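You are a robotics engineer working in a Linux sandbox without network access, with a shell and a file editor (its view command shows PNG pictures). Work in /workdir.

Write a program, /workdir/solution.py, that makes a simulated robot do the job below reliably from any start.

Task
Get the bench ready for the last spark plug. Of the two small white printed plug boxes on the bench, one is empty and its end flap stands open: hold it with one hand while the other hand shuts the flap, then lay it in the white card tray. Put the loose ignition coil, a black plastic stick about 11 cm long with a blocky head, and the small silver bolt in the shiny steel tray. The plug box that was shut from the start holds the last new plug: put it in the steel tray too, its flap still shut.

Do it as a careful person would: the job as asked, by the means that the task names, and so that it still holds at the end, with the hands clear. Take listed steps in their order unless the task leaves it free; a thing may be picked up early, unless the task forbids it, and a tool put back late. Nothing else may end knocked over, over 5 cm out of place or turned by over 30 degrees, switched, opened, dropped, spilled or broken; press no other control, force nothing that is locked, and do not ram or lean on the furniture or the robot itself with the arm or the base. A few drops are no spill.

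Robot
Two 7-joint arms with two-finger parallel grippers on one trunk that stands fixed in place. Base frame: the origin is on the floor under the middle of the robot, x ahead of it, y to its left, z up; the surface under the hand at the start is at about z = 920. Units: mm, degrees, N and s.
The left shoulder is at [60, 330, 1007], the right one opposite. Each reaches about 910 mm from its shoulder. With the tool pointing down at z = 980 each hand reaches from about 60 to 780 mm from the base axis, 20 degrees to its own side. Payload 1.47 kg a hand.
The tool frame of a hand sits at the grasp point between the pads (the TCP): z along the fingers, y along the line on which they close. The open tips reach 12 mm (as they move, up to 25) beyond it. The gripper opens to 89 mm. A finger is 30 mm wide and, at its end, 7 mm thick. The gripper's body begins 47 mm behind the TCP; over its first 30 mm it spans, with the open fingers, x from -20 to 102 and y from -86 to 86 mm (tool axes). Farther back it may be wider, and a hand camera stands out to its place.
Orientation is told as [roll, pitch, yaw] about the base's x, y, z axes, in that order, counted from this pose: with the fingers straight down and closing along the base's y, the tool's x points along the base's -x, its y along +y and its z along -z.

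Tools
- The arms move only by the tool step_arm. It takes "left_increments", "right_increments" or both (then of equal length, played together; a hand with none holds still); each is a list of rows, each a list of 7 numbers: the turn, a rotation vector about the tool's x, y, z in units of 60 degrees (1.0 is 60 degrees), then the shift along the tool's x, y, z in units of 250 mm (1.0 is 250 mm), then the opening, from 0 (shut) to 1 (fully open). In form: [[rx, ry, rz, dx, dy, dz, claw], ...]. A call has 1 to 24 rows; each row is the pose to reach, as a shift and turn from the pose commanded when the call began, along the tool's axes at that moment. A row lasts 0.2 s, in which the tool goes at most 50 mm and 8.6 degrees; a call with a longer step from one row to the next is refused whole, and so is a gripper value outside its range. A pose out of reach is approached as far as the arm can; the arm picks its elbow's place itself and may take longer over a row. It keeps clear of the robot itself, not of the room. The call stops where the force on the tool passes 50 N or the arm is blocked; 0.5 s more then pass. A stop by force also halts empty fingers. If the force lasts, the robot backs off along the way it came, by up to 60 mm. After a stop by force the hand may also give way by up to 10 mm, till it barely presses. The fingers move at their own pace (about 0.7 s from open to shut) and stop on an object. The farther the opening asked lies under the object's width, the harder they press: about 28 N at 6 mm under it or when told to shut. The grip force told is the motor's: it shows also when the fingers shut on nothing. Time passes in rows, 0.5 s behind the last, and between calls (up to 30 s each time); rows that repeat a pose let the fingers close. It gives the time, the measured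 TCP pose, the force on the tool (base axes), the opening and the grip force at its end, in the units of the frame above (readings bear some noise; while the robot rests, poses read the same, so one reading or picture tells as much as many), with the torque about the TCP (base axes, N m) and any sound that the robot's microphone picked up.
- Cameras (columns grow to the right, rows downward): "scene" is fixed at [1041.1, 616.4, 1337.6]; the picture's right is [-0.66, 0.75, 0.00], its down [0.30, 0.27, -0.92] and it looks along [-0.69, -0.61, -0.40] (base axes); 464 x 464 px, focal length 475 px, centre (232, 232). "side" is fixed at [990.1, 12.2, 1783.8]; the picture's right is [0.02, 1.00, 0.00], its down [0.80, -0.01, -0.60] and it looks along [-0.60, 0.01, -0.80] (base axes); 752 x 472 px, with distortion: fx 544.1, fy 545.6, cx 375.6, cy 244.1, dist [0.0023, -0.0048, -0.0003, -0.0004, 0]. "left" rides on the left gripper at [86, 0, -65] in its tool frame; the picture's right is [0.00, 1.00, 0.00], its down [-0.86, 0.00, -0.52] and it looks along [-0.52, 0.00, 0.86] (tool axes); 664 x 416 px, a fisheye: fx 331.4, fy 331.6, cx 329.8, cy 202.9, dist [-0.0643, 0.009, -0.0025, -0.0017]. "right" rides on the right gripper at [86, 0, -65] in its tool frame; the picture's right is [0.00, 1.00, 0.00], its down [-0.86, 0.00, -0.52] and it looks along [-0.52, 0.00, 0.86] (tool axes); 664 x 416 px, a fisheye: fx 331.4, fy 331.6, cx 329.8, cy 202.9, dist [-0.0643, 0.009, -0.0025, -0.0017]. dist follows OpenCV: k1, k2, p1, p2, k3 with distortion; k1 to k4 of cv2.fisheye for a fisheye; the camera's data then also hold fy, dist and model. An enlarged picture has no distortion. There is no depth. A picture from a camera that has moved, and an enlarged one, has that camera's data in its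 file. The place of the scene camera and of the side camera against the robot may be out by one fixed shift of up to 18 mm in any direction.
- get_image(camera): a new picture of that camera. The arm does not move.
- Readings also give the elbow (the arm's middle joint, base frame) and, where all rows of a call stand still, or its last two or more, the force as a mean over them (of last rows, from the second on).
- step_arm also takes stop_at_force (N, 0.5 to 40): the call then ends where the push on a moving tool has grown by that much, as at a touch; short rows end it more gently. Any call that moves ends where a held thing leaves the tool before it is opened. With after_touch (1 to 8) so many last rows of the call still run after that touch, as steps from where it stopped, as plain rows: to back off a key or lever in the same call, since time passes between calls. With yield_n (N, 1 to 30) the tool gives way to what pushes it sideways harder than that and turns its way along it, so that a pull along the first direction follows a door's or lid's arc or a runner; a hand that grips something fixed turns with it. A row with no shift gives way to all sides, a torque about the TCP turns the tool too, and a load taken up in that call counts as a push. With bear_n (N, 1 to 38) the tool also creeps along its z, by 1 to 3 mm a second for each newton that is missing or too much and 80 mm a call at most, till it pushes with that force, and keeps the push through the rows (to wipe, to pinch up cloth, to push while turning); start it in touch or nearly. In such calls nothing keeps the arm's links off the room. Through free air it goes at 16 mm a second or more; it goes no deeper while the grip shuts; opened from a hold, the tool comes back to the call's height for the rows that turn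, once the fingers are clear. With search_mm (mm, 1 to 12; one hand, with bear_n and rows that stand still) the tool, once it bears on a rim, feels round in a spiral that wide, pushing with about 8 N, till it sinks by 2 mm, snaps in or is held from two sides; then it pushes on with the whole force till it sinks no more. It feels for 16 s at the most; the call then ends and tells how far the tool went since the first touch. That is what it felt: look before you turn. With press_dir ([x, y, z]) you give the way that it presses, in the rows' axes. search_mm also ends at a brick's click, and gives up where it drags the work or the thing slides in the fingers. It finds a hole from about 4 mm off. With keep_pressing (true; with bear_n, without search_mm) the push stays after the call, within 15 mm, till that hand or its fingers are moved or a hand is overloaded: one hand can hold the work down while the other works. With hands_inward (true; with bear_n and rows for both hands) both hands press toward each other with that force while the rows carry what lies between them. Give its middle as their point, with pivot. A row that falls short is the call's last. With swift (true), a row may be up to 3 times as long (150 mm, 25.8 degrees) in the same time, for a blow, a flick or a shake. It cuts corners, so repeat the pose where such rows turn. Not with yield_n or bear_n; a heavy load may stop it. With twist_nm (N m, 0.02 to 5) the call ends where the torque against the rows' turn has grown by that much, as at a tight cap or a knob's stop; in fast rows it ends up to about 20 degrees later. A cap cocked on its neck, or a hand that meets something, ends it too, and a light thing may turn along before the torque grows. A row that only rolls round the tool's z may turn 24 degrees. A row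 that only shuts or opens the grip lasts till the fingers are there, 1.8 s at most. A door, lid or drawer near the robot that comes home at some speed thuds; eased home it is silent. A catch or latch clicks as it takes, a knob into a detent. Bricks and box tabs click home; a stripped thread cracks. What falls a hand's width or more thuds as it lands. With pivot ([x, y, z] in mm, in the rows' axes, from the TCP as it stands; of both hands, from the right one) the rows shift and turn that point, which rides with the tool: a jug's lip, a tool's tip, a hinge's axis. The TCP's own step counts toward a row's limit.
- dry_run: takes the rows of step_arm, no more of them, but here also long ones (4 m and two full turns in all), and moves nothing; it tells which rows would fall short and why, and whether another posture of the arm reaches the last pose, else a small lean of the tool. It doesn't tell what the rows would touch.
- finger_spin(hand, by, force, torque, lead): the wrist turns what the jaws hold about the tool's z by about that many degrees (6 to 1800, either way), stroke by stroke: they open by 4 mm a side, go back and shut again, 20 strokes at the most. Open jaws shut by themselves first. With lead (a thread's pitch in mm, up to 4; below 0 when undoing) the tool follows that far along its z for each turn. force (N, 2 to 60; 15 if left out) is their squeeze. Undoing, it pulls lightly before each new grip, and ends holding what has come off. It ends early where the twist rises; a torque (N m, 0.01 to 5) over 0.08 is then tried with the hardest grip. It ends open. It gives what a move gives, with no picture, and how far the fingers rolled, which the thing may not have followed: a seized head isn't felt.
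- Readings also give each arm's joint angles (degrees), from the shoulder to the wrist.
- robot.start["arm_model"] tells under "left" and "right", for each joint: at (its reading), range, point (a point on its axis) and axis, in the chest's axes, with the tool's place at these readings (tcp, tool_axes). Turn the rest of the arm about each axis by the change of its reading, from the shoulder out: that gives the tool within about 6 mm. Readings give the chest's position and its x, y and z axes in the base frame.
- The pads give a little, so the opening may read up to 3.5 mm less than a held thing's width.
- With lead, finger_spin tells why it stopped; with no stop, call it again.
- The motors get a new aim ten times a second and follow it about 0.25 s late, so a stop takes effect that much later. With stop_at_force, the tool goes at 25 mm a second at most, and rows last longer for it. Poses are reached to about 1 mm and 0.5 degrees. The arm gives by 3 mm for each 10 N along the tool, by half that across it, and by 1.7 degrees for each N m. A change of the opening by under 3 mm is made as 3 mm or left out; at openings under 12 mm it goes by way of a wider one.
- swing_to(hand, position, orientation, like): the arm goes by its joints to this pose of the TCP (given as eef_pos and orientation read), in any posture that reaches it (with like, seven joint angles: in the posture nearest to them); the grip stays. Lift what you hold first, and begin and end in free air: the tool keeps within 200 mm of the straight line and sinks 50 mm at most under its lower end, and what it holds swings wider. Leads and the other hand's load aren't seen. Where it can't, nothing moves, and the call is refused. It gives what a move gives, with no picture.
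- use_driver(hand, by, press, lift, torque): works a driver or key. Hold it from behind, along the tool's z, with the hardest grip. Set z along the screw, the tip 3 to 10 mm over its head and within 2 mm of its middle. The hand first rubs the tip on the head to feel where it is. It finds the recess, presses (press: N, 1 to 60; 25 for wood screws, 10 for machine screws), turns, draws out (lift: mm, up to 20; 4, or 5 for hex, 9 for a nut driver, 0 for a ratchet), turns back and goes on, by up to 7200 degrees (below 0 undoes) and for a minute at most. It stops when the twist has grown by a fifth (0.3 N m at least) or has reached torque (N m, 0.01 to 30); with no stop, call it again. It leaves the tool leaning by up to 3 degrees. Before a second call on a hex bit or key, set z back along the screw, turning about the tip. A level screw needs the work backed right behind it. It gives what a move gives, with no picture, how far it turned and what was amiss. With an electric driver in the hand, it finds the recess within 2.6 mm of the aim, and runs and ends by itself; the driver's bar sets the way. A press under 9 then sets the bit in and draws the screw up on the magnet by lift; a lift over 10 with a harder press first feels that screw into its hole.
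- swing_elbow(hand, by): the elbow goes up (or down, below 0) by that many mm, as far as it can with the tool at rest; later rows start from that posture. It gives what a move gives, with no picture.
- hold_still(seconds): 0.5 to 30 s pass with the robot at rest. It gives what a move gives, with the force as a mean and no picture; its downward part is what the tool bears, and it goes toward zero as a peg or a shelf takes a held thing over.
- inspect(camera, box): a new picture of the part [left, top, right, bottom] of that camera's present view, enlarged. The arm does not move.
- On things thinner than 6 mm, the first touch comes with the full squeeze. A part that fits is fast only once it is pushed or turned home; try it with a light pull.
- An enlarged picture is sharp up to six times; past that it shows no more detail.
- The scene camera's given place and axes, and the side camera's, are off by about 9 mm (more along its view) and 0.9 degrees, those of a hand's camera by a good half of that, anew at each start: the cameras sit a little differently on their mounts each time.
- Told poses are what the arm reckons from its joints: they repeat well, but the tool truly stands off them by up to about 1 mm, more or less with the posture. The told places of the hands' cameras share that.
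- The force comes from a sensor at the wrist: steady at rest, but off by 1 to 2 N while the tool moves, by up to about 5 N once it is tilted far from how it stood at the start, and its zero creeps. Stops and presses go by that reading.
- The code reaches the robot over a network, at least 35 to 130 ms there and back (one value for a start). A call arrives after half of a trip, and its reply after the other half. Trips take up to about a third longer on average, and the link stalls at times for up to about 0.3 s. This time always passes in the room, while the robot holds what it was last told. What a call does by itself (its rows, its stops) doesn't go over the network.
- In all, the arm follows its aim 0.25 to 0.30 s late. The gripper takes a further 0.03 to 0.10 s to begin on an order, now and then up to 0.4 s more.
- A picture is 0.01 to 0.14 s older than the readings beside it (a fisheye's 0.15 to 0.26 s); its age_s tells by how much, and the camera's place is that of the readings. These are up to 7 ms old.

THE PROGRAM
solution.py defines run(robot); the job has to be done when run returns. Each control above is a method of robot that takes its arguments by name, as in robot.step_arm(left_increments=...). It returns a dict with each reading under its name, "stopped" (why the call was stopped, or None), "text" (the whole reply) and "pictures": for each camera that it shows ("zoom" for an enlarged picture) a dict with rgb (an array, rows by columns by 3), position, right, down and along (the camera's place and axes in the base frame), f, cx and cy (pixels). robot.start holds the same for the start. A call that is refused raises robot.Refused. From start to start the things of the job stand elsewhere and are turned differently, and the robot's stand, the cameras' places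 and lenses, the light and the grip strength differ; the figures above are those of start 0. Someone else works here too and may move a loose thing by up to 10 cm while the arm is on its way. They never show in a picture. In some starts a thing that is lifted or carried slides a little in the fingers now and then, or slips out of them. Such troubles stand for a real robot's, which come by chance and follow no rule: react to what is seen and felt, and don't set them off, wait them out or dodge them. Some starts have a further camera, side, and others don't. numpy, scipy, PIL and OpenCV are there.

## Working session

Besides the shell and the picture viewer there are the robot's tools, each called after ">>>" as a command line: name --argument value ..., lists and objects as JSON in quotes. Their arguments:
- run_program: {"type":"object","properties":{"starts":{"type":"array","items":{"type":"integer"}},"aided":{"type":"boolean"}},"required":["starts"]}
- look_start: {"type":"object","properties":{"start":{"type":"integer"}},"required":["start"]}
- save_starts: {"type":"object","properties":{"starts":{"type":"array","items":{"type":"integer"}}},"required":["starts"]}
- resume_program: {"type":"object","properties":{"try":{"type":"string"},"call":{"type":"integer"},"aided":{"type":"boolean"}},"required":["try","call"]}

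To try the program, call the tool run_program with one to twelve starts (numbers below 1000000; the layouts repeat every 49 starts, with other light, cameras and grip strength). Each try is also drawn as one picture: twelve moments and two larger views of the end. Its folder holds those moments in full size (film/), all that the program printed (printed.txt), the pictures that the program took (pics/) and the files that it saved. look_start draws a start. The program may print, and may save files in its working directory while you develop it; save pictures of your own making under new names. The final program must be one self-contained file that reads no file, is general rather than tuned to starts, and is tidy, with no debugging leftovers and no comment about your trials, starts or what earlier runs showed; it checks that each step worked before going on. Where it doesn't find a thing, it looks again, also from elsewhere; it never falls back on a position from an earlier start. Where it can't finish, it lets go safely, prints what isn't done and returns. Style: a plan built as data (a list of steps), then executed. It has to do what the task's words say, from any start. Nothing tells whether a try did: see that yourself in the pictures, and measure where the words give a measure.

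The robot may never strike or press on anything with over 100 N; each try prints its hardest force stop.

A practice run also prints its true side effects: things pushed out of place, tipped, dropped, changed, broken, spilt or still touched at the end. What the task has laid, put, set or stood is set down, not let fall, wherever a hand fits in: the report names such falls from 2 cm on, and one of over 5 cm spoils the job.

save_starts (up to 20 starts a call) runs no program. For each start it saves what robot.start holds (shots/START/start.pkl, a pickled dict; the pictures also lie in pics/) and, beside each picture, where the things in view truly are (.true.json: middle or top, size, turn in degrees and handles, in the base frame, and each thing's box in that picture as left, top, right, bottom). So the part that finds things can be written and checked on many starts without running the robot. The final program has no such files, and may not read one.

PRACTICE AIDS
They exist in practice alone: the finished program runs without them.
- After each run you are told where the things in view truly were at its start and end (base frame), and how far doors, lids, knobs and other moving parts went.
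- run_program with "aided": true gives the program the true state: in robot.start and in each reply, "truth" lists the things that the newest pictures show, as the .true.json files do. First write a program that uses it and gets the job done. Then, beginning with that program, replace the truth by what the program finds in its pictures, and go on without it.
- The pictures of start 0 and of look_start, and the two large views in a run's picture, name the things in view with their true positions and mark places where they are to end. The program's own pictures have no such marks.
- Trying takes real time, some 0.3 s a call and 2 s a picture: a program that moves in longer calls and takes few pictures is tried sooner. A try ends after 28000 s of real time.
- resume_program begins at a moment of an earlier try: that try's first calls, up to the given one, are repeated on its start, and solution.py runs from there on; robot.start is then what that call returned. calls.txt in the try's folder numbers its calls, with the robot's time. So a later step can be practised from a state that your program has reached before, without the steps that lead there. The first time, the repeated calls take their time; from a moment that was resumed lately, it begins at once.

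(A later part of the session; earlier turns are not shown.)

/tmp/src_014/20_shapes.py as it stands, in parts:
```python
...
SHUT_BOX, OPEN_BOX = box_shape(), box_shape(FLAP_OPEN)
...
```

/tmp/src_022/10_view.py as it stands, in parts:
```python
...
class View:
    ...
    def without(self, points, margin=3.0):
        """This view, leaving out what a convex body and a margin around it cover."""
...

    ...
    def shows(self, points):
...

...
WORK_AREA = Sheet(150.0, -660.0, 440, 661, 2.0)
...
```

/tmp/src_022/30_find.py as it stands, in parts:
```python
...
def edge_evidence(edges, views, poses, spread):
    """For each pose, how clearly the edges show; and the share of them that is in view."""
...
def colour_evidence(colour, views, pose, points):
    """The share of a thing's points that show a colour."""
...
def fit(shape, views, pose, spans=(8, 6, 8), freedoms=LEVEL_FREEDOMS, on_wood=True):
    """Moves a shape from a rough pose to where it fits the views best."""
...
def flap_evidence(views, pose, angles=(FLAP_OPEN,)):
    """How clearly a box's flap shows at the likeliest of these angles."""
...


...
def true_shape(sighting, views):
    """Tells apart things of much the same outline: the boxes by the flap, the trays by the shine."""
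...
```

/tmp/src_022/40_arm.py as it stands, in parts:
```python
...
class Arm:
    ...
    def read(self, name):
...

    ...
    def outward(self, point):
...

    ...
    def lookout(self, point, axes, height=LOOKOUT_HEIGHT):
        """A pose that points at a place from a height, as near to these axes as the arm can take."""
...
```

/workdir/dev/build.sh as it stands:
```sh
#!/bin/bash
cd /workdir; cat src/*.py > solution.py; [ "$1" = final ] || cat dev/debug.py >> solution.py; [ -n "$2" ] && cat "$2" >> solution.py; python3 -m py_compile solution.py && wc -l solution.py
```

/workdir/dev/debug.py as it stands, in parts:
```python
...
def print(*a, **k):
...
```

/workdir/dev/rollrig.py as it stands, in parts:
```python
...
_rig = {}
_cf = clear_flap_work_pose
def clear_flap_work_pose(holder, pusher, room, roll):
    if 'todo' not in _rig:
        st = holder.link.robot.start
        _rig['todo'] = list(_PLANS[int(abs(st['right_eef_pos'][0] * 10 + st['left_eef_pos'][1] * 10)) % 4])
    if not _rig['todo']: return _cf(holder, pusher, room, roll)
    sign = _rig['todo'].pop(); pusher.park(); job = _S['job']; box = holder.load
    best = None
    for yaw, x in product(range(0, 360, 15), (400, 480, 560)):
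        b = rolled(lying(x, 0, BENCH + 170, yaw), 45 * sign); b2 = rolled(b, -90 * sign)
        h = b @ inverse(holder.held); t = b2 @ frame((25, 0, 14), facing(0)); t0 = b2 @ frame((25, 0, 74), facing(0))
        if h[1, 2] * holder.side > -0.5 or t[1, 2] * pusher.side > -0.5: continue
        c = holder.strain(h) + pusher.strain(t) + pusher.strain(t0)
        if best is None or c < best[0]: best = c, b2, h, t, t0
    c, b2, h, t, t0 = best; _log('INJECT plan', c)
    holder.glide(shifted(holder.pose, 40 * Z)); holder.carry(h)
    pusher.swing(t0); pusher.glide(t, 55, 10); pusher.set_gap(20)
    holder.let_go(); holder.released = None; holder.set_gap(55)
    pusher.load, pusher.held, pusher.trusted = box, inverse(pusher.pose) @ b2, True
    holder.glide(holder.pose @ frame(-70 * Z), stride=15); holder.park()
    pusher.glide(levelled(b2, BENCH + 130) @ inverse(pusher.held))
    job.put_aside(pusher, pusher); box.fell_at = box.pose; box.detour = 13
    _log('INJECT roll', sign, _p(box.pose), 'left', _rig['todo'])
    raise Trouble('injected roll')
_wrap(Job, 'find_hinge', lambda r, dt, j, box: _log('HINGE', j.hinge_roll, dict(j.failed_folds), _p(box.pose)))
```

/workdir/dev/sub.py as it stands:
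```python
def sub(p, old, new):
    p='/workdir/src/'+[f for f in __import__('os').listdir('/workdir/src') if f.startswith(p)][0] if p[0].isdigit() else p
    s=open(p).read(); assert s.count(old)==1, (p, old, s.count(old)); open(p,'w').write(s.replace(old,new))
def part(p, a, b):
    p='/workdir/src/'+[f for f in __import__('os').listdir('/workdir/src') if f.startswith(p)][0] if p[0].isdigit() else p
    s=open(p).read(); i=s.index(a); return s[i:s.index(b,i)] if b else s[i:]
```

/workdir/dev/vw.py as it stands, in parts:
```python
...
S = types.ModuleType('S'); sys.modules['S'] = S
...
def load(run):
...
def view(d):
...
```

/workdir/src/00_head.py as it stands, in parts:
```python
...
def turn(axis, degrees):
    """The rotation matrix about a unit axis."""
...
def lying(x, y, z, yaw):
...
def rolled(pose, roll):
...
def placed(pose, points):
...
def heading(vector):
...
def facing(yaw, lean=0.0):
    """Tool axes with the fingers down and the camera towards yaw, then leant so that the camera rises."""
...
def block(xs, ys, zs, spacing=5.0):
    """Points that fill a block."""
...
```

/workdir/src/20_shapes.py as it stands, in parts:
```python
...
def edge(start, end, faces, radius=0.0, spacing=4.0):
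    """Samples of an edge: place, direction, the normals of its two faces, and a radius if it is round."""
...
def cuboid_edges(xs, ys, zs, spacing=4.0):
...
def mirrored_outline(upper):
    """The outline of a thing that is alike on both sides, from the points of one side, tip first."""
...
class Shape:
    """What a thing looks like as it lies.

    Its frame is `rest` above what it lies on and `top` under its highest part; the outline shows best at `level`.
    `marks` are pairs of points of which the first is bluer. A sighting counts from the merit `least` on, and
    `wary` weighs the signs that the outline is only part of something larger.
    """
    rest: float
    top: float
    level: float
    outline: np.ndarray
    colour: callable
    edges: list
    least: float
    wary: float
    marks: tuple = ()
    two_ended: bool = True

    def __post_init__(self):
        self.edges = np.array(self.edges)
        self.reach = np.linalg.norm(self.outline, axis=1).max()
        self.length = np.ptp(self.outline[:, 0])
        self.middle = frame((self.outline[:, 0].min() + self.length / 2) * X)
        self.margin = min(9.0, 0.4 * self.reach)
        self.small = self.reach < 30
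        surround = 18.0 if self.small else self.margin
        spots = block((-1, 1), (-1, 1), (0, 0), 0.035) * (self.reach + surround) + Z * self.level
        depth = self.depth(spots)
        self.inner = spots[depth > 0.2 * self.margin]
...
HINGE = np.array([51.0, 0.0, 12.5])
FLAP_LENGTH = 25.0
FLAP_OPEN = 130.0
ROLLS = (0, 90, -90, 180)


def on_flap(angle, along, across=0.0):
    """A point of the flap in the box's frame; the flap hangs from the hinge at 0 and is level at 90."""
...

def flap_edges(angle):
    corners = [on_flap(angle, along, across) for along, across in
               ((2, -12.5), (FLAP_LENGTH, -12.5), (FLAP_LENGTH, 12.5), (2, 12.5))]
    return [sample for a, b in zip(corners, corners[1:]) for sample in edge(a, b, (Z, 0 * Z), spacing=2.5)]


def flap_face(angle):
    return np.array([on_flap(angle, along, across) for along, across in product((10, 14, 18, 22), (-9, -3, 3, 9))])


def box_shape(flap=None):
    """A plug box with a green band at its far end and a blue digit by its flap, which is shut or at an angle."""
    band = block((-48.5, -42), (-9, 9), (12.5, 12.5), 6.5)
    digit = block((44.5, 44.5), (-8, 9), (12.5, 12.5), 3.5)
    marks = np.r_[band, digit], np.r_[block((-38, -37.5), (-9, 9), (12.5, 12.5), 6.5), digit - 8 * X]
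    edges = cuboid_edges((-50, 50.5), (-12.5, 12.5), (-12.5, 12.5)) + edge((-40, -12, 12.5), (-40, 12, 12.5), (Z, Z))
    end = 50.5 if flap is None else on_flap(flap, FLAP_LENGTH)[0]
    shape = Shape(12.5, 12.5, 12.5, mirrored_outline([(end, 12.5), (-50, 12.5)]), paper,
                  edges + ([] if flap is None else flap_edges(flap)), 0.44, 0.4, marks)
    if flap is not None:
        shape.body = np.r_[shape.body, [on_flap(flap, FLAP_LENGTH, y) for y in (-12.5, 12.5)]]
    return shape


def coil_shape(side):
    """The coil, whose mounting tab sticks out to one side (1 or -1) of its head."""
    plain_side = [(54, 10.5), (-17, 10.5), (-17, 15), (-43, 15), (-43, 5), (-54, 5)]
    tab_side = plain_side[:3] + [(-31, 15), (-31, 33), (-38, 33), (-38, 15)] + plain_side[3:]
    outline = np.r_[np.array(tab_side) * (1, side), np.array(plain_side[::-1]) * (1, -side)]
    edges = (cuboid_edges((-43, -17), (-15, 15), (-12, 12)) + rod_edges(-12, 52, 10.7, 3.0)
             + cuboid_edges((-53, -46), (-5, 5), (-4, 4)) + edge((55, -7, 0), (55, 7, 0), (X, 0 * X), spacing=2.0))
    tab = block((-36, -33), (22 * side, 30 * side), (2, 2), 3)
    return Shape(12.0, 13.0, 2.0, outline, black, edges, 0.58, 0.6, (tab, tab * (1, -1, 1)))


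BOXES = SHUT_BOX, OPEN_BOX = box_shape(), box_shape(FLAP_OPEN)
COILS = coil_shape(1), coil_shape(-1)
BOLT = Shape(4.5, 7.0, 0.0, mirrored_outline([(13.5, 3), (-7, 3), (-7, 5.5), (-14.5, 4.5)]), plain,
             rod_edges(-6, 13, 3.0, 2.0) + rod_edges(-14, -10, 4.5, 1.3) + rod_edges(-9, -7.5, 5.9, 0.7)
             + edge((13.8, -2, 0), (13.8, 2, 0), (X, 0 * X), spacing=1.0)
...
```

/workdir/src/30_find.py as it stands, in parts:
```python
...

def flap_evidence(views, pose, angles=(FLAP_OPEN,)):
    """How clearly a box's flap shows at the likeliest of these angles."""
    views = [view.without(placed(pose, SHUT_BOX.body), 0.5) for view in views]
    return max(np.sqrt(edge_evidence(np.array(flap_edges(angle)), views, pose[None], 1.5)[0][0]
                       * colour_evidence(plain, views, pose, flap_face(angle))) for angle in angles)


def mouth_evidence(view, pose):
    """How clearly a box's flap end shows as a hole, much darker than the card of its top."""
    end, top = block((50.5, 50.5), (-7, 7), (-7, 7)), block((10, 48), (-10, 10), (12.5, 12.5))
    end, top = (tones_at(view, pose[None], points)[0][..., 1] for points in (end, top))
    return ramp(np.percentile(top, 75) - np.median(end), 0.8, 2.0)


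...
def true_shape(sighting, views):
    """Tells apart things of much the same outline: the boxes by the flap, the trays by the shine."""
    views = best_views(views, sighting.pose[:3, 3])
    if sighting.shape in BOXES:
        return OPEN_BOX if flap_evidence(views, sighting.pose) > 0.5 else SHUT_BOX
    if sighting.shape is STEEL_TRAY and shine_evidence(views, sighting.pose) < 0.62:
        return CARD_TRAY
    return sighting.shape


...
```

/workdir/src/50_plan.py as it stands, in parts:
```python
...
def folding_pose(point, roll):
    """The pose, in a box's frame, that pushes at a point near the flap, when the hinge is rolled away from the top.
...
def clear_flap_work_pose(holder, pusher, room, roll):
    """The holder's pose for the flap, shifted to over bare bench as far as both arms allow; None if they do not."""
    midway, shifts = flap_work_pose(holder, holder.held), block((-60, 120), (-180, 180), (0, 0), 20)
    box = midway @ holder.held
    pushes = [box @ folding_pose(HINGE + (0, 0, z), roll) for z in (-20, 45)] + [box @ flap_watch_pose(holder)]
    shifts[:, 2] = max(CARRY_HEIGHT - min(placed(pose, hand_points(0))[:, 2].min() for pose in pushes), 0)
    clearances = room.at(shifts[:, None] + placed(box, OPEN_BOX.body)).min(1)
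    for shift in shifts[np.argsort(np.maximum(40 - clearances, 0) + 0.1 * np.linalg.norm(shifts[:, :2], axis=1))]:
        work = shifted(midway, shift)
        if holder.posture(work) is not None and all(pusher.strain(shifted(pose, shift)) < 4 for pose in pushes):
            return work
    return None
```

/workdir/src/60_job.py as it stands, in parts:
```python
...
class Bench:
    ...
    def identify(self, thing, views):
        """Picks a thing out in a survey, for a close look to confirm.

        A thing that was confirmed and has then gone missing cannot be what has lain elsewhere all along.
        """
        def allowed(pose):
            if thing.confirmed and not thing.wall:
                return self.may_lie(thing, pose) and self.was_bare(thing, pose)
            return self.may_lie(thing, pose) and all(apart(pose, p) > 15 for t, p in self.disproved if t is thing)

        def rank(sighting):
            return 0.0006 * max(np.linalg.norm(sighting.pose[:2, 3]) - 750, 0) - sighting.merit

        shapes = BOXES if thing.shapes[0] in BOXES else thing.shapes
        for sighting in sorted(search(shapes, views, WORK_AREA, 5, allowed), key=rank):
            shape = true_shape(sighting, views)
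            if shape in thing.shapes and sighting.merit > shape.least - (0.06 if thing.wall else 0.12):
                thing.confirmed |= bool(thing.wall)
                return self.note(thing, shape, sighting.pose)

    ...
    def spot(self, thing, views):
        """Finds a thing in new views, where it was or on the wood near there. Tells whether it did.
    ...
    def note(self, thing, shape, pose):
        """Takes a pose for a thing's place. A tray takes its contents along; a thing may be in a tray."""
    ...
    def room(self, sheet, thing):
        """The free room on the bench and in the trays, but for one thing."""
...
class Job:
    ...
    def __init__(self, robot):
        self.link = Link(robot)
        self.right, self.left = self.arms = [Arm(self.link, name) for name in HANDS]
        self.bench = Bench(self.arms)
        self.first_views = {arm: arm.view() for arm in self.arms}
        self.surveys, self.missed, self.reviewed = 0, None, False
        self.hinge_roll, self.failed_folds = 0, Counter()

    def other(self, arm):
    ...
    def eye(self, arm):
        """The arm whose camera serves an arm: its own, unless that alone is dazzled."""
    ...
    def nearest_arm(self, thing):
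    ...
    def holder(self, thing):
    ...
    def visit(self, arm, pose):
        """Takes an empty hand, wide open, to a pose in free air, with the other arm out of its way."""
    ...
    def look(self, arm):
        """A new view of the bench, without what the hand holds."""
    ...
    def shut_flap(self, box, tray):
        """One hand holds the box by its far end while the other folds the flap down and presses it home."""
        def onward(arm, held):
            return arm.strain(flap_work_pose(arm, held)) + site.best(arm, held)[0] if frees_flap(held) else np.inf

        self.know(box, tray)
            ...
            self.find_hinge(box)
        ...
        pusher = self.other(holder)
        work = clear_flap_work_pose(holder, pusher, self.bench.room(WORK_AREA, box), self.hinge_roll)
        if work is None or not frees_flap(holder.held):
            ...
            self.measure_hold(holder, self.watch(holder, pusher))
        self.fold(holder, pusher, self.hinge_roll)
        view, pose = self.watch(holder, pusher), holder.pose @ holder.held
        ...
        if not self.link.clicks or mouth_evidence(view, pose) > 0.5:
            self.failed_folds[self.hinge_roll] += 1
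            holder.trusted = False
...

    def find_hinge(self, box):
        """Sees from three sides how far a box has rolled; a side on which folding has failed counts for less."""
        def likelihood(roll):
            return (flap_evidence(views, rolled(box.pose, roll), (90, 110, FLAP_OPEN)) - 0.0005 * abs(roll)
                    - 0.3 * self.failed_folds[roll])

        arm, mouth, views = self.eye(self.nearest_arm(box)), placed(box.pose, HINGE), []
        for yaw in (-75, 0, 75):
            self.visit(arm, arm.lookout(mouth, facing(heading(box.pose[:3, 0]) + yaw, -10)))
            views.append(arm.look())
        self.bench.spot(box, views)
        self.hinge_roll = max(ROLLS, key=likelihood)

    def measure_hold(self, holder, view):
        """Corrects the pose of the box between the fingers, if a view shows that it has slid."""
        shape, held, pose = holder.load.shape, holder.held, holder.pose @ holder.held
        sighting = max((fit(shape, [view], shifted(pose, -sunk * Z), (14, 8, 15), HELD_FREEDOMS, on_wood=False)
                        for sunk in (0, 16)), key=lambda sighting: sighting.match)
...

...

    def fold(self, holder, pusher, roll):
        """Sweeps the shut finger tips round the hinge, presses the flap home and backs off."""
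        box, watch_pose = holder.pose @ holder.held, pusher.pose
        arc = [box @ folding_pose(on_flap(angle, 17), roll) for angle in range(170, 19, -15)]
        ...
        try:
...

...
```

View /tmp/m.png

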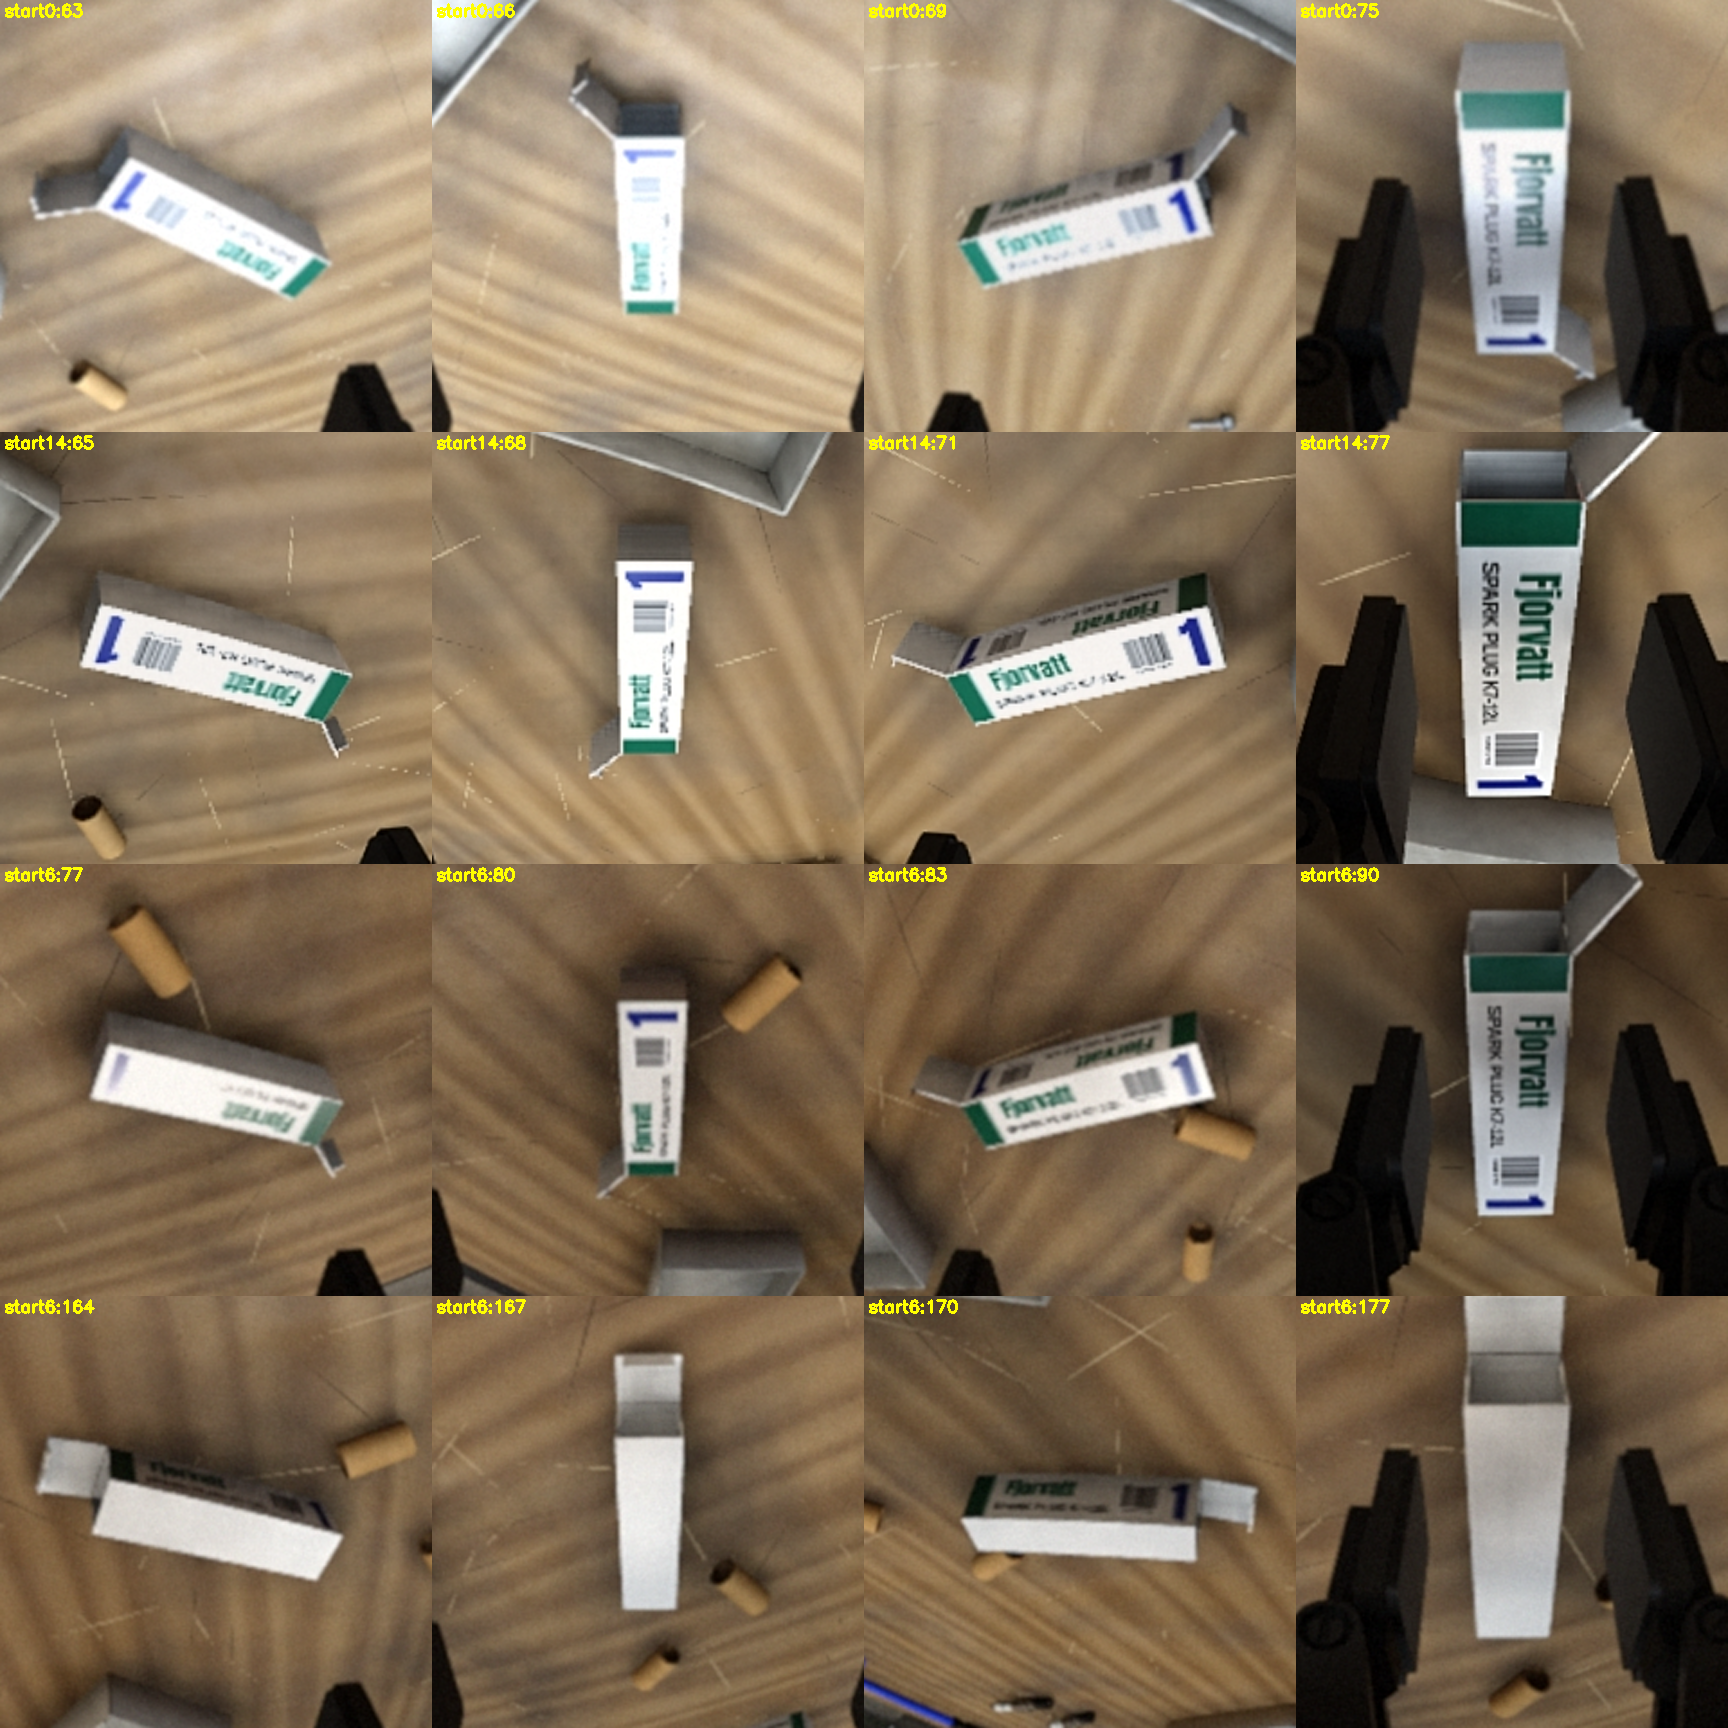

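```bash
cd /workdir && cat > /tmp/ed3.py <<'E'
exec(open('dev/sub.py').read())
sub('20', 'ROLLS = (0, 90, -90, 180)\n', '')
sub('20', '''    `wary` weighs the signs that the outline is only part of something larger.
''', '''    `wary` weighs the signs that the outline is only part of something larger. An open box has its flap at the
    angle `flap`, and is turned about its length by `roll` from having the hinge on top.
''')
sub('20', '''    two_ended: bool = True

''', '''    two_ended: bool = True
    flap: float = 0.0
    roll: float = 0.0

''')
sub('20', part('20', 'def flap_edges(angle):', 'def flap_face'), '''def flap_edges(angle, roll=0):
    corners = [turn(X, roll) @ on_flap(angle, along, across) for along, across in
               ((2, -12.5), (FLAP_LENGTH, -12.5), (FLAP_LENGTH, 12.5), (2, 12.5))]
    return [sample for a, b in zip(corners, corners[1:]) for sample in edge(a, b, (Z, 0 * Z), spacing=2.5)]


''')
sub('20', part('20', 'def box_shape(flap=None):', 'def coil_shape'), '''def box_shape(flap=0, roll=0):
    """A plug box. Its top has a green band at the far end and a blue digit by the flap; so has one side, while
    the print on the other side runs the opposite way and the bottom is blank.
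    """
    edges, marks = cuboid_edges((-50, 50.5), (-12.5, 12.5), (-12.5, 12.5)), ()
    if roll != 180:
        face = lying(0, 0, 12.5, 180 * (roll == 90))
        band, digit = block((-48.5, -42), (-9, 9), (0, 0), 6.5), block((44.5, 44.5), (-8, 9), (0, 0), 3.5)
        blank = np.r_[block((-38, -37.5), (-9, 9), (0, 0), 6.5), digit - 8 * X]
        marks = placed(face, np.r_[band, digit]), placed(face, blank)
        edges += edge(*placed(face, [(-40, -12, 0), (-40, 12, 0)]), (Z, Z))
    x, y, _ = on_flap(flap, FLAP_LENGTH)[[0, 2, 1]]
    outline = mirrored_outline([(x if flap and roll % 180 == 0 else 50.5, 12.5), (-50, 12.5)])
    if roll % 180:
        outline = np.r_[[(50.5, 10), (x + 1, y - 1), (x - 1, y + 1), (48, 12.5)], outline[1:]] * (1, -np.sign(roll))
    shape = Shape(12.5, 12.5, 12.5, outline, paper, edges + flap_edges(flap, roll) * bool(flap), 0.44, 0.4, marks,
                  flap=flap, roll=roll)
    if flap:
        shape.body = np.r_[shape.body, [turn(X, roll) @ on_flap(flap, FLAP_LENGTH, y) for y in (-12.5, 12.5)]]
    return shape


''')
sub('20', 'BOXES = SHUT_BOX, OPEN_BOX = box_shape(), box_shape(FLAP_OPEN)\n', '''SHUT_BOX, OPEN_BOX = box_shape(), box_shape(FLAP_OPEN)
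OPEN_BOXES = OPEN_BOX, box_shape(FLAP_OPEN, 90), box_shape(FLAP_OPEN, -90), box_shape(88, 180)
BOXES = SHUT_BOX, *OPEN_BOXES
''')
sub('30', part('30', 'def flap_evidence(', 'def mouth_evidence'), '''def flap_evidence(shape, views, pose):
    """How clearly the flap of an open box shows."""
    views, pose = [view.without(placed(pose, SHUT_BOX.body), 0.5) for view in views], rolled(pose, shape.roll)
    return np.sqrt(edge_evidence(np.array(flap_edges(shape.flap)), views, pose[None], 1.5)[0][0]
                   * colour_evidence(plain, views, pose, flap_face(shape.flap)))


''')
sub('30', 'flap_evidence(views, sighting.pose) > 0.5', 'flap_evidence(OPEN_BOX, views, sighting.pose) > 0.5')
sub('60', '''        shapes = BOXES if thing.shapes[0] in BOXES else thing.shapes
''', '''        known = thing.confirmed and not thing.wall
        shapes = (SHUT_BOX, OPEN_BOX) if thing.shapes[0] in BOXES and not known else thing.shapes
''')
sub('60', 'shape = true_shape(sighting, views)', 'shape = sighting.shape if known else true_shape(sighting, views)')
sub('60', '''            if thing.confirmed and not thing.wall:
                return self.may_lie''', '''            if known:
                return self.may_lie''')
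sub('60', '''        self.surveys, self.missed, self.reviewed = 0, None, False
        self.hinge_roll, self.failed_folds = 0, Counter()
''', '''        self.surveys, self.missed, self.reviewed, self.failed_folds = 0, None, False, Counter()
''')
sub('60', 'self.bench.room(WORK_AREA, box), self.hinge_roll)', 'self.bench.room(WORK_AREA, box))')
sub('60', 'self.fold(holder, pusher, self.hinge_roll)', 'self.fold(holder, pusher)')
sub('60', 'self.failed_folds[self.hinge_roll] += 1', 'self.failed_folds[box.shape] += 1')
sub('60', 'def fold(self, holder, pusher, roll):', 'def fold(self, holder, pusher):')
sub('60', 'box, watch_pose = holder.pose @ holder.held, pusher.pose', 'box, roll, watch_pose = holder.pose @ holder.held, holder.load.shape.roll, pusher.pose')
sub('60', part('60', '    def find_hinge', '    def measure_hold'), '''    def find_hinge(self, box):
        """Looks from three sides how a box lies that may have rolled. A way that has failed counts for less."""
        def likelihood(sighting):
            return (sighting.match + 0.5 * flap_evidence(sighting.shape, views, sighting.pose)
                    - 0.15 * self.failed_folds[sighting.shape])

        arm, views = self.eye(self.nearest_arm(box)), []
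        for yaw in (-100, 0, 100):
            self.visit(arm, arm.lookout(box.pose[:3, 3], facing(heading(arm.outward(box.pose[:3, 3])) + yaw, -10)))
            views.append(arm.look())
        self.bench.spot(box, views)
        best = max((fit(shape, views, box.pose @ lying(0, 0, 0, yaw), (22, 5, 7))
                    for shape, yaw in product(OPEN_BOXES, (0, 180))), key=likelihood)
        box.shapes = (best.shape,)
        self.bench.note(box, best.shape, best.pose)

''')
sub('50', 'def clear_flap_work_pose(holder, pusher, room, roll):', 'def clear_flap_work_pose(holder, pusher, room):')
sub('50', '''    box = midway @ holder.held
    pushes = [box @ folding_pose(HINGE + (0, 0, z), roll) for z in (-20, 45)]''', '''    box, roll = midway @ holder.held, holder.load.shape.roll
    pushes = [box @ folding_pose(HINGE + (0, 0, z), roll) for z in (-20, 45)]''')
p='dev/rollrig.py'; s=open(p).read()
s=s.replace("room, roll)","room)").replace("j.hinge_roll, dict(j.failed_folds)","box.shape.roll, {s.roll: n for s, n in j.failed_folds.items()}")
s=s.replace("""    if not _rig['todo']: return""","""    if not _rig['todo']: return""")
open(p,'w').write(s)
E
python3 /tmp/ed3.py && cat src/*.py | awk 'length>120'; cat > dev/hinge.py <<'E'
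import sys; sys.path.insert(0,'dev')
from vw import *
import glob, re, time
for run in sorted(sum((glob.glob('runs/'+a) for a in sys.argv[1:]), [])):
    D = load(run.split('/')[1]); k=0
    for l in open(run+'/log.txt'):
        if '] HINGE ' not in l: continue
        k+=1
        if k>7: break
        n=int(l[1:4]); x,y,z,h=map(float,re.findall(r'\(([-\d.]+),([-\d.]+),([-\d.]+) h([-\d]+)', l)[0])
        pose=S.lying(x,y,z,h); views=[view(d) for d in D if d['n']<=n][-3:]
        t=time.time(); out=[]
        for shape in S.OPEN_BOXES:
            for yaw in (0,180):
                g=S.fit(shape,views,pose@S.lying(0,0,0,yaw),(22,5,7)); f=S.flap_evidence(shape,views,g.pose)
                out.append((g.match+.5*f,shape.roll,yaw,g.edges,g.marks,f,g.merit))
        out.sort(reverse=True)
        print(run[5:], n, ' | '.join('%.2f r%d y%d e%.2f m%.2f f%.2f M%.2f'%o for o in out[:3]), '%.1fs'%(time.time()-t))
E
python3 dev/hinge.py '027_start[06]' '028_*'; python3 - <<'E'
import sys; sys.path.insert(0,'/workdir/dev')
from vw import S
import glob, types, numpy as np
O=types.ModuleType('O'); sys.modules['O']=O
exec(compile(''.join(open(f).read() for f in sorted(glob.glob('/tmp/src_022/*.py'))),'o','exec'),O.__dict__)
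for n in ('SHUT_BOX','OPEN_BOX'):
    a,b=getattr(S,n),getattr(O,n)
    print(n,[np.allclose(getattr(a,k),getattr(b,k)) for k in ('outline','edges','marks','body','inner')])
E
```

```text
027_start0 64 1.18 r0 y0 e0.62 m0.84 f0.71 M0.79 | 0.92 r-90 y0 e0.55 m0.84 f0.33 M0.71 | 0.81 r90 y0 e0.53 m0.66 f0.22 M0.65 1.0s
027_start6 64 1.20 r0 y0 e0.69 m0.55 f0.73 M0.79 | 0.86 r-90 y0 e0.59 m0.58 f0.25 M0.68 | 0.82 r90 y0 e0.58 m0.44 f0.25 M0.64 0.9s
027_start6 97 1.26 r0 y0 e0.72 m0.60 f0.78 M0.83 | 0.90 r-90 y0 e0.61 m0.60 f0.27 M0.72 | 0.88 r90 y0 e0.61 m0.53 f0.28 M0.70 0.9s
028_start0 69 1.19 r-90 y0 e0.61 m0.78 f0.77 M0.76 | 0.90 r0 y0 e0.55 m0.78 f0.30 M0.62 | 0.70 r90 y180 e0.50 m0.78 f0.00 M0.63 1.0s
028_start14 71 1.34 r90 y180 e0.71 m0.96 f0.78 M0.90 | 0.87 r0 y0 e0.62 m0.96 f0.02 M0.60 | 0.86 r90 y0 e0.62 m0.68 f0.14 M0.60 1.0s
028_start14 115 1.23 r90 y180 e0.63 m0.84 f0.79 M0.80 | 0.75 r0 y0 e0.54 m0.84 f0.00 M0.61 | 0.74 r-90 y0 e0.52 m0.84 f0.03 M0.64 1.0s
028_start14 153 1.33 r90 y180 e0.71 m0.87 f0.80 M0.89 | 0.88 r0 y0 e0.62 m0.88 f0.09 M0.70 | 0.86 r-90 y0 e0.60 m0.88 f0.09 M0.72 0.9s
028_start14 170 1.30 r90 y180 e0.73 m0.81 f0.74 M0.88 | 0.93 r0 y180 e0.68 m0.52 f0.25 M0.69 | 0.88 r-90 y0 e0.64 m0.81 f0.08 M0.77 0.9s
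028_start14 187 1.30 r90 y180 e0.73 m0.80 f0.73 M0.88 | 0.94 r0 y180 e0.68 m0.53 f0.25 M0.69 | 0.89 r-90 y0 e0.65 m0.81 f0.08 M0.76 0.9s
028_start14 204 1.30 r90 y180 e0.73 m0.81 f0.74 M0.88 | 0.94 r0 y180 e0.68 m0.51 f0.26 M0.69 | 0.88 r-90 y0 e0.64 m0.81 f0.07 M0.76 0.9s
028_start14 221 1.30 r90 y0 e0.73 m0.80 f0.74 M0.88 | 0.94 r0 y0 e0.68 m0.53 f0.26 M0.69 | 0.88 r-90 y180 e0.64 m0.81 f0.07 M0.76 1.0s
028_start6 83 1.22 r90 y180 e0.70 m0.54 f0.77 M0.80 | 0.78 r0 y0 e0.62 m0.54 f0.05 M0.61 | 0.76 r180 y180 e0.64 m0.00 f0.23 M0.49 1.0s
028_start6 123 1.03 r180 y180 e0.67 m0.00 f0.74 M0.58 | 0.64 r-90 y180 e0.57 m-0.00 f0.14 M0.55 | 0.62 r90 y180 e0.56 m-0.01 f0.11 M0.54 1.1s
028_start6 142 1.02 r180 y180 e0.66 m0.00 f0.72 M0.57 | 0.63 r-90 y180 e0.57 m-0.01 f0.13 M0.54 | 0.62 r90 y180 e0.56 m-0.00 f0.11 M0.54 1.1s
028_start6 170 1.15 r180 y0 e0.71 m0.00 f0.87 M0.65 | 0.67 r-90 y0 e0.58 m-0.02 f0.18 M0.54 | 0.65 r0 y0 e0.60 m-0.03 f0.12 M0.54 1.1s
028_start6 216 1.19 r180 y0 e0.75 m0.00 f0.88 M0.68 | 0.71 r0 y0 e0.63 m-0.02 f0.17 M0.56 | 0.67 r90 y0 e0.60 m-0.00 f0.13 M0.57 0.9s
028_start6 261 1.18 r180 y0 e0.74 m0.00 f0.88 M0.69 | 0.69 r0 y0 e0.62 m-0.03 f0.15 M0.56 | 0.65 r-90 y0 e0.60 m-0.03 f0.13 M0.55 1.0s
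028_start6 279 1.19 r180 y0 e0.75 m0.00 f0.88 M0.70 | 0.69 r0 y0 e0.63 m-0.02 f0.14 M0.56 | 0.65 r-90 y0 e0.59 m-0.02 f0.12 M0.55 1.0s
028_start7 78 1.23 r90 y180 e0.65 m0.82 f0.74 M0.81 | 0.88 r90 y0 e0.59 m0.65 f0.26 M0.64 | 0.81 r0 y0 e0.58 m0.83 f0.04 M0.63 1.1s
028_start7 118 1.22 r0 y0 e0.68 m0.74 f0.71 M0.81 | 0.92 r90 y0 e0.61 m0.66 f0.31 M0.70 | 0.90 r-90 y0 e0.59 m0.74 f0.24 M0.70 1.0s
SHUT_BOX [True, True, True, True, True]
OPEN_BOX [True, True, True, True, True]
```

```bash
cd /workdir && sed -i "s/_wrap(None, 'flap_evidence', lambda r, dt, \*a: _log(f'flap {r:.2f}', .*/_wrap(None, 'flap_evidence', lambda r, dt, *a: _log(f'flap {r:.2f}', '[]'))/" dev/debug.py && dev/build.sh dbg dev/rollrig.py
```

```text
1957 solution.py
```

>>> run_program --starts '[14,7,6,22]'

```text
start 14: the program ran to its end; ended at 355 s after 181 calls; force stops 0; side effects: none; picture: runs/029_start14/film.png
truly, at the start (base frame, mm): number 1 plug box middle [526.0, -287.0, 932.0], turned -91.0 degrees; end flap middle [524.0, -348.0, 953.0], turned to 130.0 degrees (shut 0.0, open 170.0); white card tray middle [334.0, -132.0, 935.0], turned 40.0 degrees; coil bolt middle [355.0, 153.0, 925.0], turned -90.0 degrees; steel parts tray middle [489.0, 279.0, 932.0], turned 67.0 degrees; ignition coil middle [757.0, 339.0, 932.0], turned -82.0 degrees; number 3 plug box middle [700.0, -150.0, 932.0], turned -90.0 degrees; cardboard plug sleeve middle [523.0, -80.0, 927.0], turned -80.0 degrees; cardboard plug sleeve middle [564.0, -154.0, 927.0], turned -150.0 degrees
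truly, at the end (base frame, mm): number 1 plug box middle [334.0, -132.0, 936.0], turned 40.0 degrees; end flap middle [372.0, -99.0, 936.0], turned to 0.0 degrees (shut 0.0, open 170.0); white card tray middle [334.0, -132.0, 935.0], turned 40.0 degrees; coil bolt middle [501.0, 223.0, 929.0], turned -145.0 degrees; steel parts tray middle [489.0, 279.0, 932.0], turned 67.0 degrees; ignition coil middle [472.0, 271.0, 936.0], turned -113.0 degrees; number 3 plug box middle [514.0, 285.0, 936.0], turned -113.0 degrees; blue rag middle [594.0, -535.0, 926.0], its own corners [[523.0, -677.0, 923.0], [528.0, -676.0, 929.0], [530.0, -395.0, 929.0], [525.0, -396.0, 923.0]], 53% lying open; end flap middle [494.0, 239.0, 936.0], turned to 0.0 degrees (shut 0.0, open 170.0); red screwdriver middle [635.0, 565.0, 933.0], turned -31.0 degrees
truly, parts that move: end flap turns from 0 (shut) to 170 (open) degrees: 130 at the start, 0 to 130 on the way, 0 at the end; blue ratchet square drive turns from 0 (shut) to 360 (open) degrees: 0 at the start, 0 to 0 on the way, 0 at the end; blue ratchet reverse lever turns from -25 (shut) to 25 (open) degrees: 25 at the start, 25 to 25 on the way, 25 at the end; end flap turns from 0 (shut) to 170 (open) degrees: 130 at the start, 130 to 130 on the way, 130 at the end; end flap turns from 0 (shut) to 170 (open) degrees: 0 at the start, 0 to 0 on the way, 0 at the end; end flap turns from 0 (shut) to 170 (open) degrees: 130 at the start, 130 to 130 on the way, 130 at the end; end flap turns from 0 (shut) to 170 (open) degrees: 130 at the start, 130 to 130 on the way, 130 at the end; end flap turns from 0 (shut) to 170 (open) degrees: 130 at the start, 130 to 130 on the way, 130 at the end
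Trying to shut the flap of the empty box: injected roll.
The bench is ready.

start 7: the program ran to its end; ended at 548 s after 302 calls; force stops 0; side effects: none; picture: runs/029_start7/film.png
truly, at the start (base frame, mm): number 1 plug box middle [393.0, -237.0, 932.0], turned 164.0 degrees; end flap middle [335.0, -220.0, 953.0], turned to 130.0 degrees (shut 0.0, open 170.0); white card tray middle [319.0, -73.0, 935.0], turned 6.0 degrees; coil bolt middle [305.0, 204.0, 925.0], turned -90.0 degrees; steel parts tray middle [428.0, 350.0, 932.0], turned 98.0 degrees; ignition coil middle [707.0, 389.0, 932.0], turned -82.0 degrees; number 3 plug box middle [650.0, -100.0, 932.0], turned -90.0 degrees; cardboard plug sleeve middle [473.0, -30.0, 927.0], turned -80.0 degrees; cardboard plug sleeve middle [514.0, -104.0, 927.0], turned -150.0 degrees; old number 1 spark plug middle [646.0, 216.0, 927.0], turned 113.0 degrees; old number 2 spark plug middle [660.0, 161.0, 927.0], turned 96.0 degrees
truly, at the end (base frame, mm): number 1 plug box middle [316.0, -74.0, 936.0], turned -174.0 degrees; end flap middle [266.0, -79.0, 937.0], turned to -0.0 degrees (shut 0.0, open 170.0); white card tray middle [319.0, -73.0, 935.0], turned 6.0 degrees; coil bolt middle [469.0, 308.0, 929.0], turned -115.0 degrees; steel parts tray middle [428.0, 350.0, 932.0], turned 98.0 degrees; ignition coil middle [417.0, 334.0, 936.0], turned -83.0 degrees; number 3 plug box middle [447.0, 368.0, 936.0], turned -82.0 degrees; end flap middle [454.0, 318.0, 936.0], turned to 0.0 degrees (shut 0.0, open 170.0); blue rag middle [545.0, -485.0, 926.0], its own corners [[473.0, -627.0, 923.0], [478.0, -626.0, 929.0], [480.0, -345.0, 929.0], [476.0, -346.0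, 923.0]], 53% lying open; red screwdriver middle [585.0, 615.0, 933.0], turned -31.0 degrees
truly, parts that move: end flap turns from 0 (shut) to 170 (open) degrees: 130 at the start, -0 to 130 on the way, -0 at the end; blue ratchet square drive turns from 0 (shut) to 360 (open) degrees: 0 at the start, 0 to 0 on the way, 0 at the end; blue ratchet reverse lever turns from -25 (shut) to 25 (open) degrees: 25 at the start, 25 to 25 on the way, 25 at the end; end flap turns from 0 (shut) to 170 (open) degrees: 130 at the start, 130 to 130 on the way, 130 at the end; end flap turns from 0 (shut) to 170 (open) degrees: 0 at the start, 0 to 0 on the way, 0 at the end; end flap turns from 0 (shut) to 170 (open) degrees: 130 at the start, 130 to 130 on the way, 130 at the end; end flap turns from 0 (shut) to 170 (open) degrees: 130 at the start, 130 to 130 on the way, 130 at the end; end flap turns from 0 (shut) to 170 (open) degrees: 130 at the start, 130 to 130 on the way, 130 at the end
Trying to shut the flap of the empty box: injected roll.
Trying to shut the flap of the empty box: injected roll.
Trying to shut the flap of the empty box: the empty box is no longer where it was.
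Trying to shut the flap of the empty box: the empty box is no longer where it was.
Trying to shut the flap of the empty box: the empty box is no longer where it was.
Trying to shut the flap of the empty box: the empty box is no longer where it was.
Trying to shut the flap of the empty box: the empty box is no longer where it was.
The bench is ready.

start 6: the program ran to its end; ended at 495 s after 281 calls; force stops 0; side effects: parts tray was pushed out of place; picture: runs/029_start6/film.png
truly, at the start (base frame, mm): number 1 plug box middle [655.0, -240.0, 932.0], turned 120.0 degrees; end flap middle [625.0, -188.0, 953.0], turned to 130.0 degrees (shut 0.0, open 170.0); white card tray middle [309.0, -218.0, 935.0], turned 43.0 degrees; coil bolt middle [305.0, 203.0, 925.0], turned -90.0 degrees; steel parts tray middle [483.0, 297.0, 932.0], turned -176.0 degrees; ignition coil middle [707.0, 389.0, 932.0], turned -82.0 degrees; number 3 plug box middle [650.0, -100.0, 932.0], turned -90.0 degrees; cardboard plug sleeve middle [514.0, -104.0, 927.0], turned -150.0 degrees; cardboard plug sleeve middle [473.0, -30.0, 927.0], turned -80.0 degrees
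truly, at the end (base frame, mm): number 1 plug box middle [309.0, -217.0, 936.0], turned 43.0 degrees; end flap middle [346.0, -183.0, 937.0], turned to -0.0 degrees (shut 0.0, open 170.0); white card tray middle [309.0, -218.0, 935.0], turned 43.0 degrees; coil bolt middle [448.0, 504.0, 929.0], turned -14.0 degrees; steel parts tray middle [413.0, 458.0, 932.0], turned -161.0 degrees; ignition coil middle [433.0, 450.0, 936.0], turned 18.0 degrees; number 3 plug box middle [388.0, 471.0, 936.0], turned 19.0 degrees; end flap middle [436.0, 487.0, 936.0], turned to 0.0 degrees (shut 0.0, open 170.0); blue rag middle [544.0, -485.0, 926.0], its own corners [[473.0, -627.0, 923.0], [478.0, -626.0, 929.0], [480.0, -345.0, 929.0], [476.0, -346.0, 923.0]], 53% lying open; red screwdriver middle [585.0, 615.0, 933.0], turned -31.0 degrees
truly, parts that move: end flap turns from 0 (shut) to 170 (open) degrees: 130 at the start, -0 to 130 on the way, -0 at the end; blue ratchet square drive turns from 0 (shut) to 360 (open) degrees: 0 at the start, 0 to 0 on the way, 0 at the end; blue ratchet reverse lever turns from -25 (shut) to 25 (open) degrees: 25 at the start, 25 to 25 on the way, 25 at the end; end flap turns from 0 (shut) to 170 (open) degrees: 130 at the start, 130 to 130 on the way, 130 at the end; end flap turns from 0 (shut) to 170 (open) degrees: 0 at the start, 0 to 0 on the way, 0 at the end; end flap turns from 0 (shut) to 170 (open) degrees: 130 at the start, 130 to 130 on the way, 130 at the end; end flap turns from 0 (shut) to 170 (open) degrees: 130 at the start, 130 to 130 on the way, 130 at the end; end flap turns from 0 (shut) to 170 (open) degrees: 130 at the start, 130 to 130 on the way, 130 at the end
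Trying to shut the flap of the empty box: injected roll.
Trying to shut the flap of the empty box: the empty box is no longer where it was.
Trying to shut the flap of the empty box: injected roll.
Trying to put the full box in the steel tray: the full box is not between the fingers.
Trying to put the full box in the steel tray: the steel tray is no longer where it was.
Trying to put the full box in the steel tray: the steel tray is no longer where it was.
The bench is ready.

start 22: the program ran to its end; ended at 392 s after 201 calls; force stops 0; side effects: none; picture: runs/029_start22/film.png
truly, at the start (base frame, mm): number 1 plug box middle [650.0, -70.0, 932.0], turned 48.0 degrees; end flap middle [691.0, -25.0, 953.0], turned to 130.0 degrees (shut 0.0, open 170.0); white card tray middle [399.0, 63.0, 935.0], turned -2.0 degrees; coil bolt middle [405.0, 154.0, 925.0], turned -90.0 degrees; steel parts tray middle [494.0, 326.0, 932.0], turned 96.0 degrees; ignition coil middle [807.0, 339.0, 932.0], turned -82.0 degrees; number 3 plug box middle [750.0, -150.0, 932.0], turned -90.0 degrees; cardboard plug sleeve middle [573.0, -80.0, 927.0], turned -80.0 degrees; cardboard plug sleeve middle [614.0, -154.0, 927.0], turned -150.0 degrees
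truly, at the end (base frame, mm): number 1 plug box middle [396.0, 63.0, 936.0], turned 178.0 degrees; end flap middle [346.0, 64.0, 936.0], turned to 0.0 degrees (shut 0.0, open 170.0); white card tray middle [399.0, 63.0, 935.0], turned -2.0 degrees; coil bolt middle [531.0, 283.0, 929.0], turned 65.0 degrees; steel parts tray middle [494.0, 326.0, 932.0], turned 96.0 degrees; ignition coil middle [482.0, 311.0, 936.0], turned -82.0 degrees; number 3 plug box middle [513.0, 344.0, 936.0], turned 96.0 degrees; blue rag middle [645.0, -535.0, 926.0], its own corners [[573.0, -677.0, 923.0], [578.0, -676.0, 929.0], [580.0, -395.0, 929.0], [576.0, -396.0, 923.0]], 53% lying open
truly, parts that move: end flap turns from 0 (shut) to 170 (open) degrees: 130 at the start, -0 to 130 on the way, 0 at the end; end flap turns from 0 (shut) to 170 (open) degrees: 130 at the start, 130 to 130 on the way, 130 at the end; end flap turns from 0 (shut) to 170 (open) degrees: 0 at the start, 0 to 0 on the way, 0 at the end; blue ratchet reverse lever turns from -25 (shut) to 25 (open) degrees: 25 at the start, 25 to 25 on the way, 25 at the end; blue ratchet square drive turns from 0 (shut) to 360 (open) degrees: 0 at the start, 0 to 0 on the way, 0 at the end; end flap turns from 0 (shut) to 170 (open) degrees: 130 at the start, 130 to 130 on the way, 130 at the end; end flap turns from 0 (shut) to 170 (open) degrees: 130 at the start, 130 to 130 on the way, 130 at the end; end flap turns from 0 (shut) to 170 (open) degrees: 130 at the start, 130 to 130 on the way, 130 at the end
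Trying to shut the flap of the empty box: injected roll.
The bench is ready.
```

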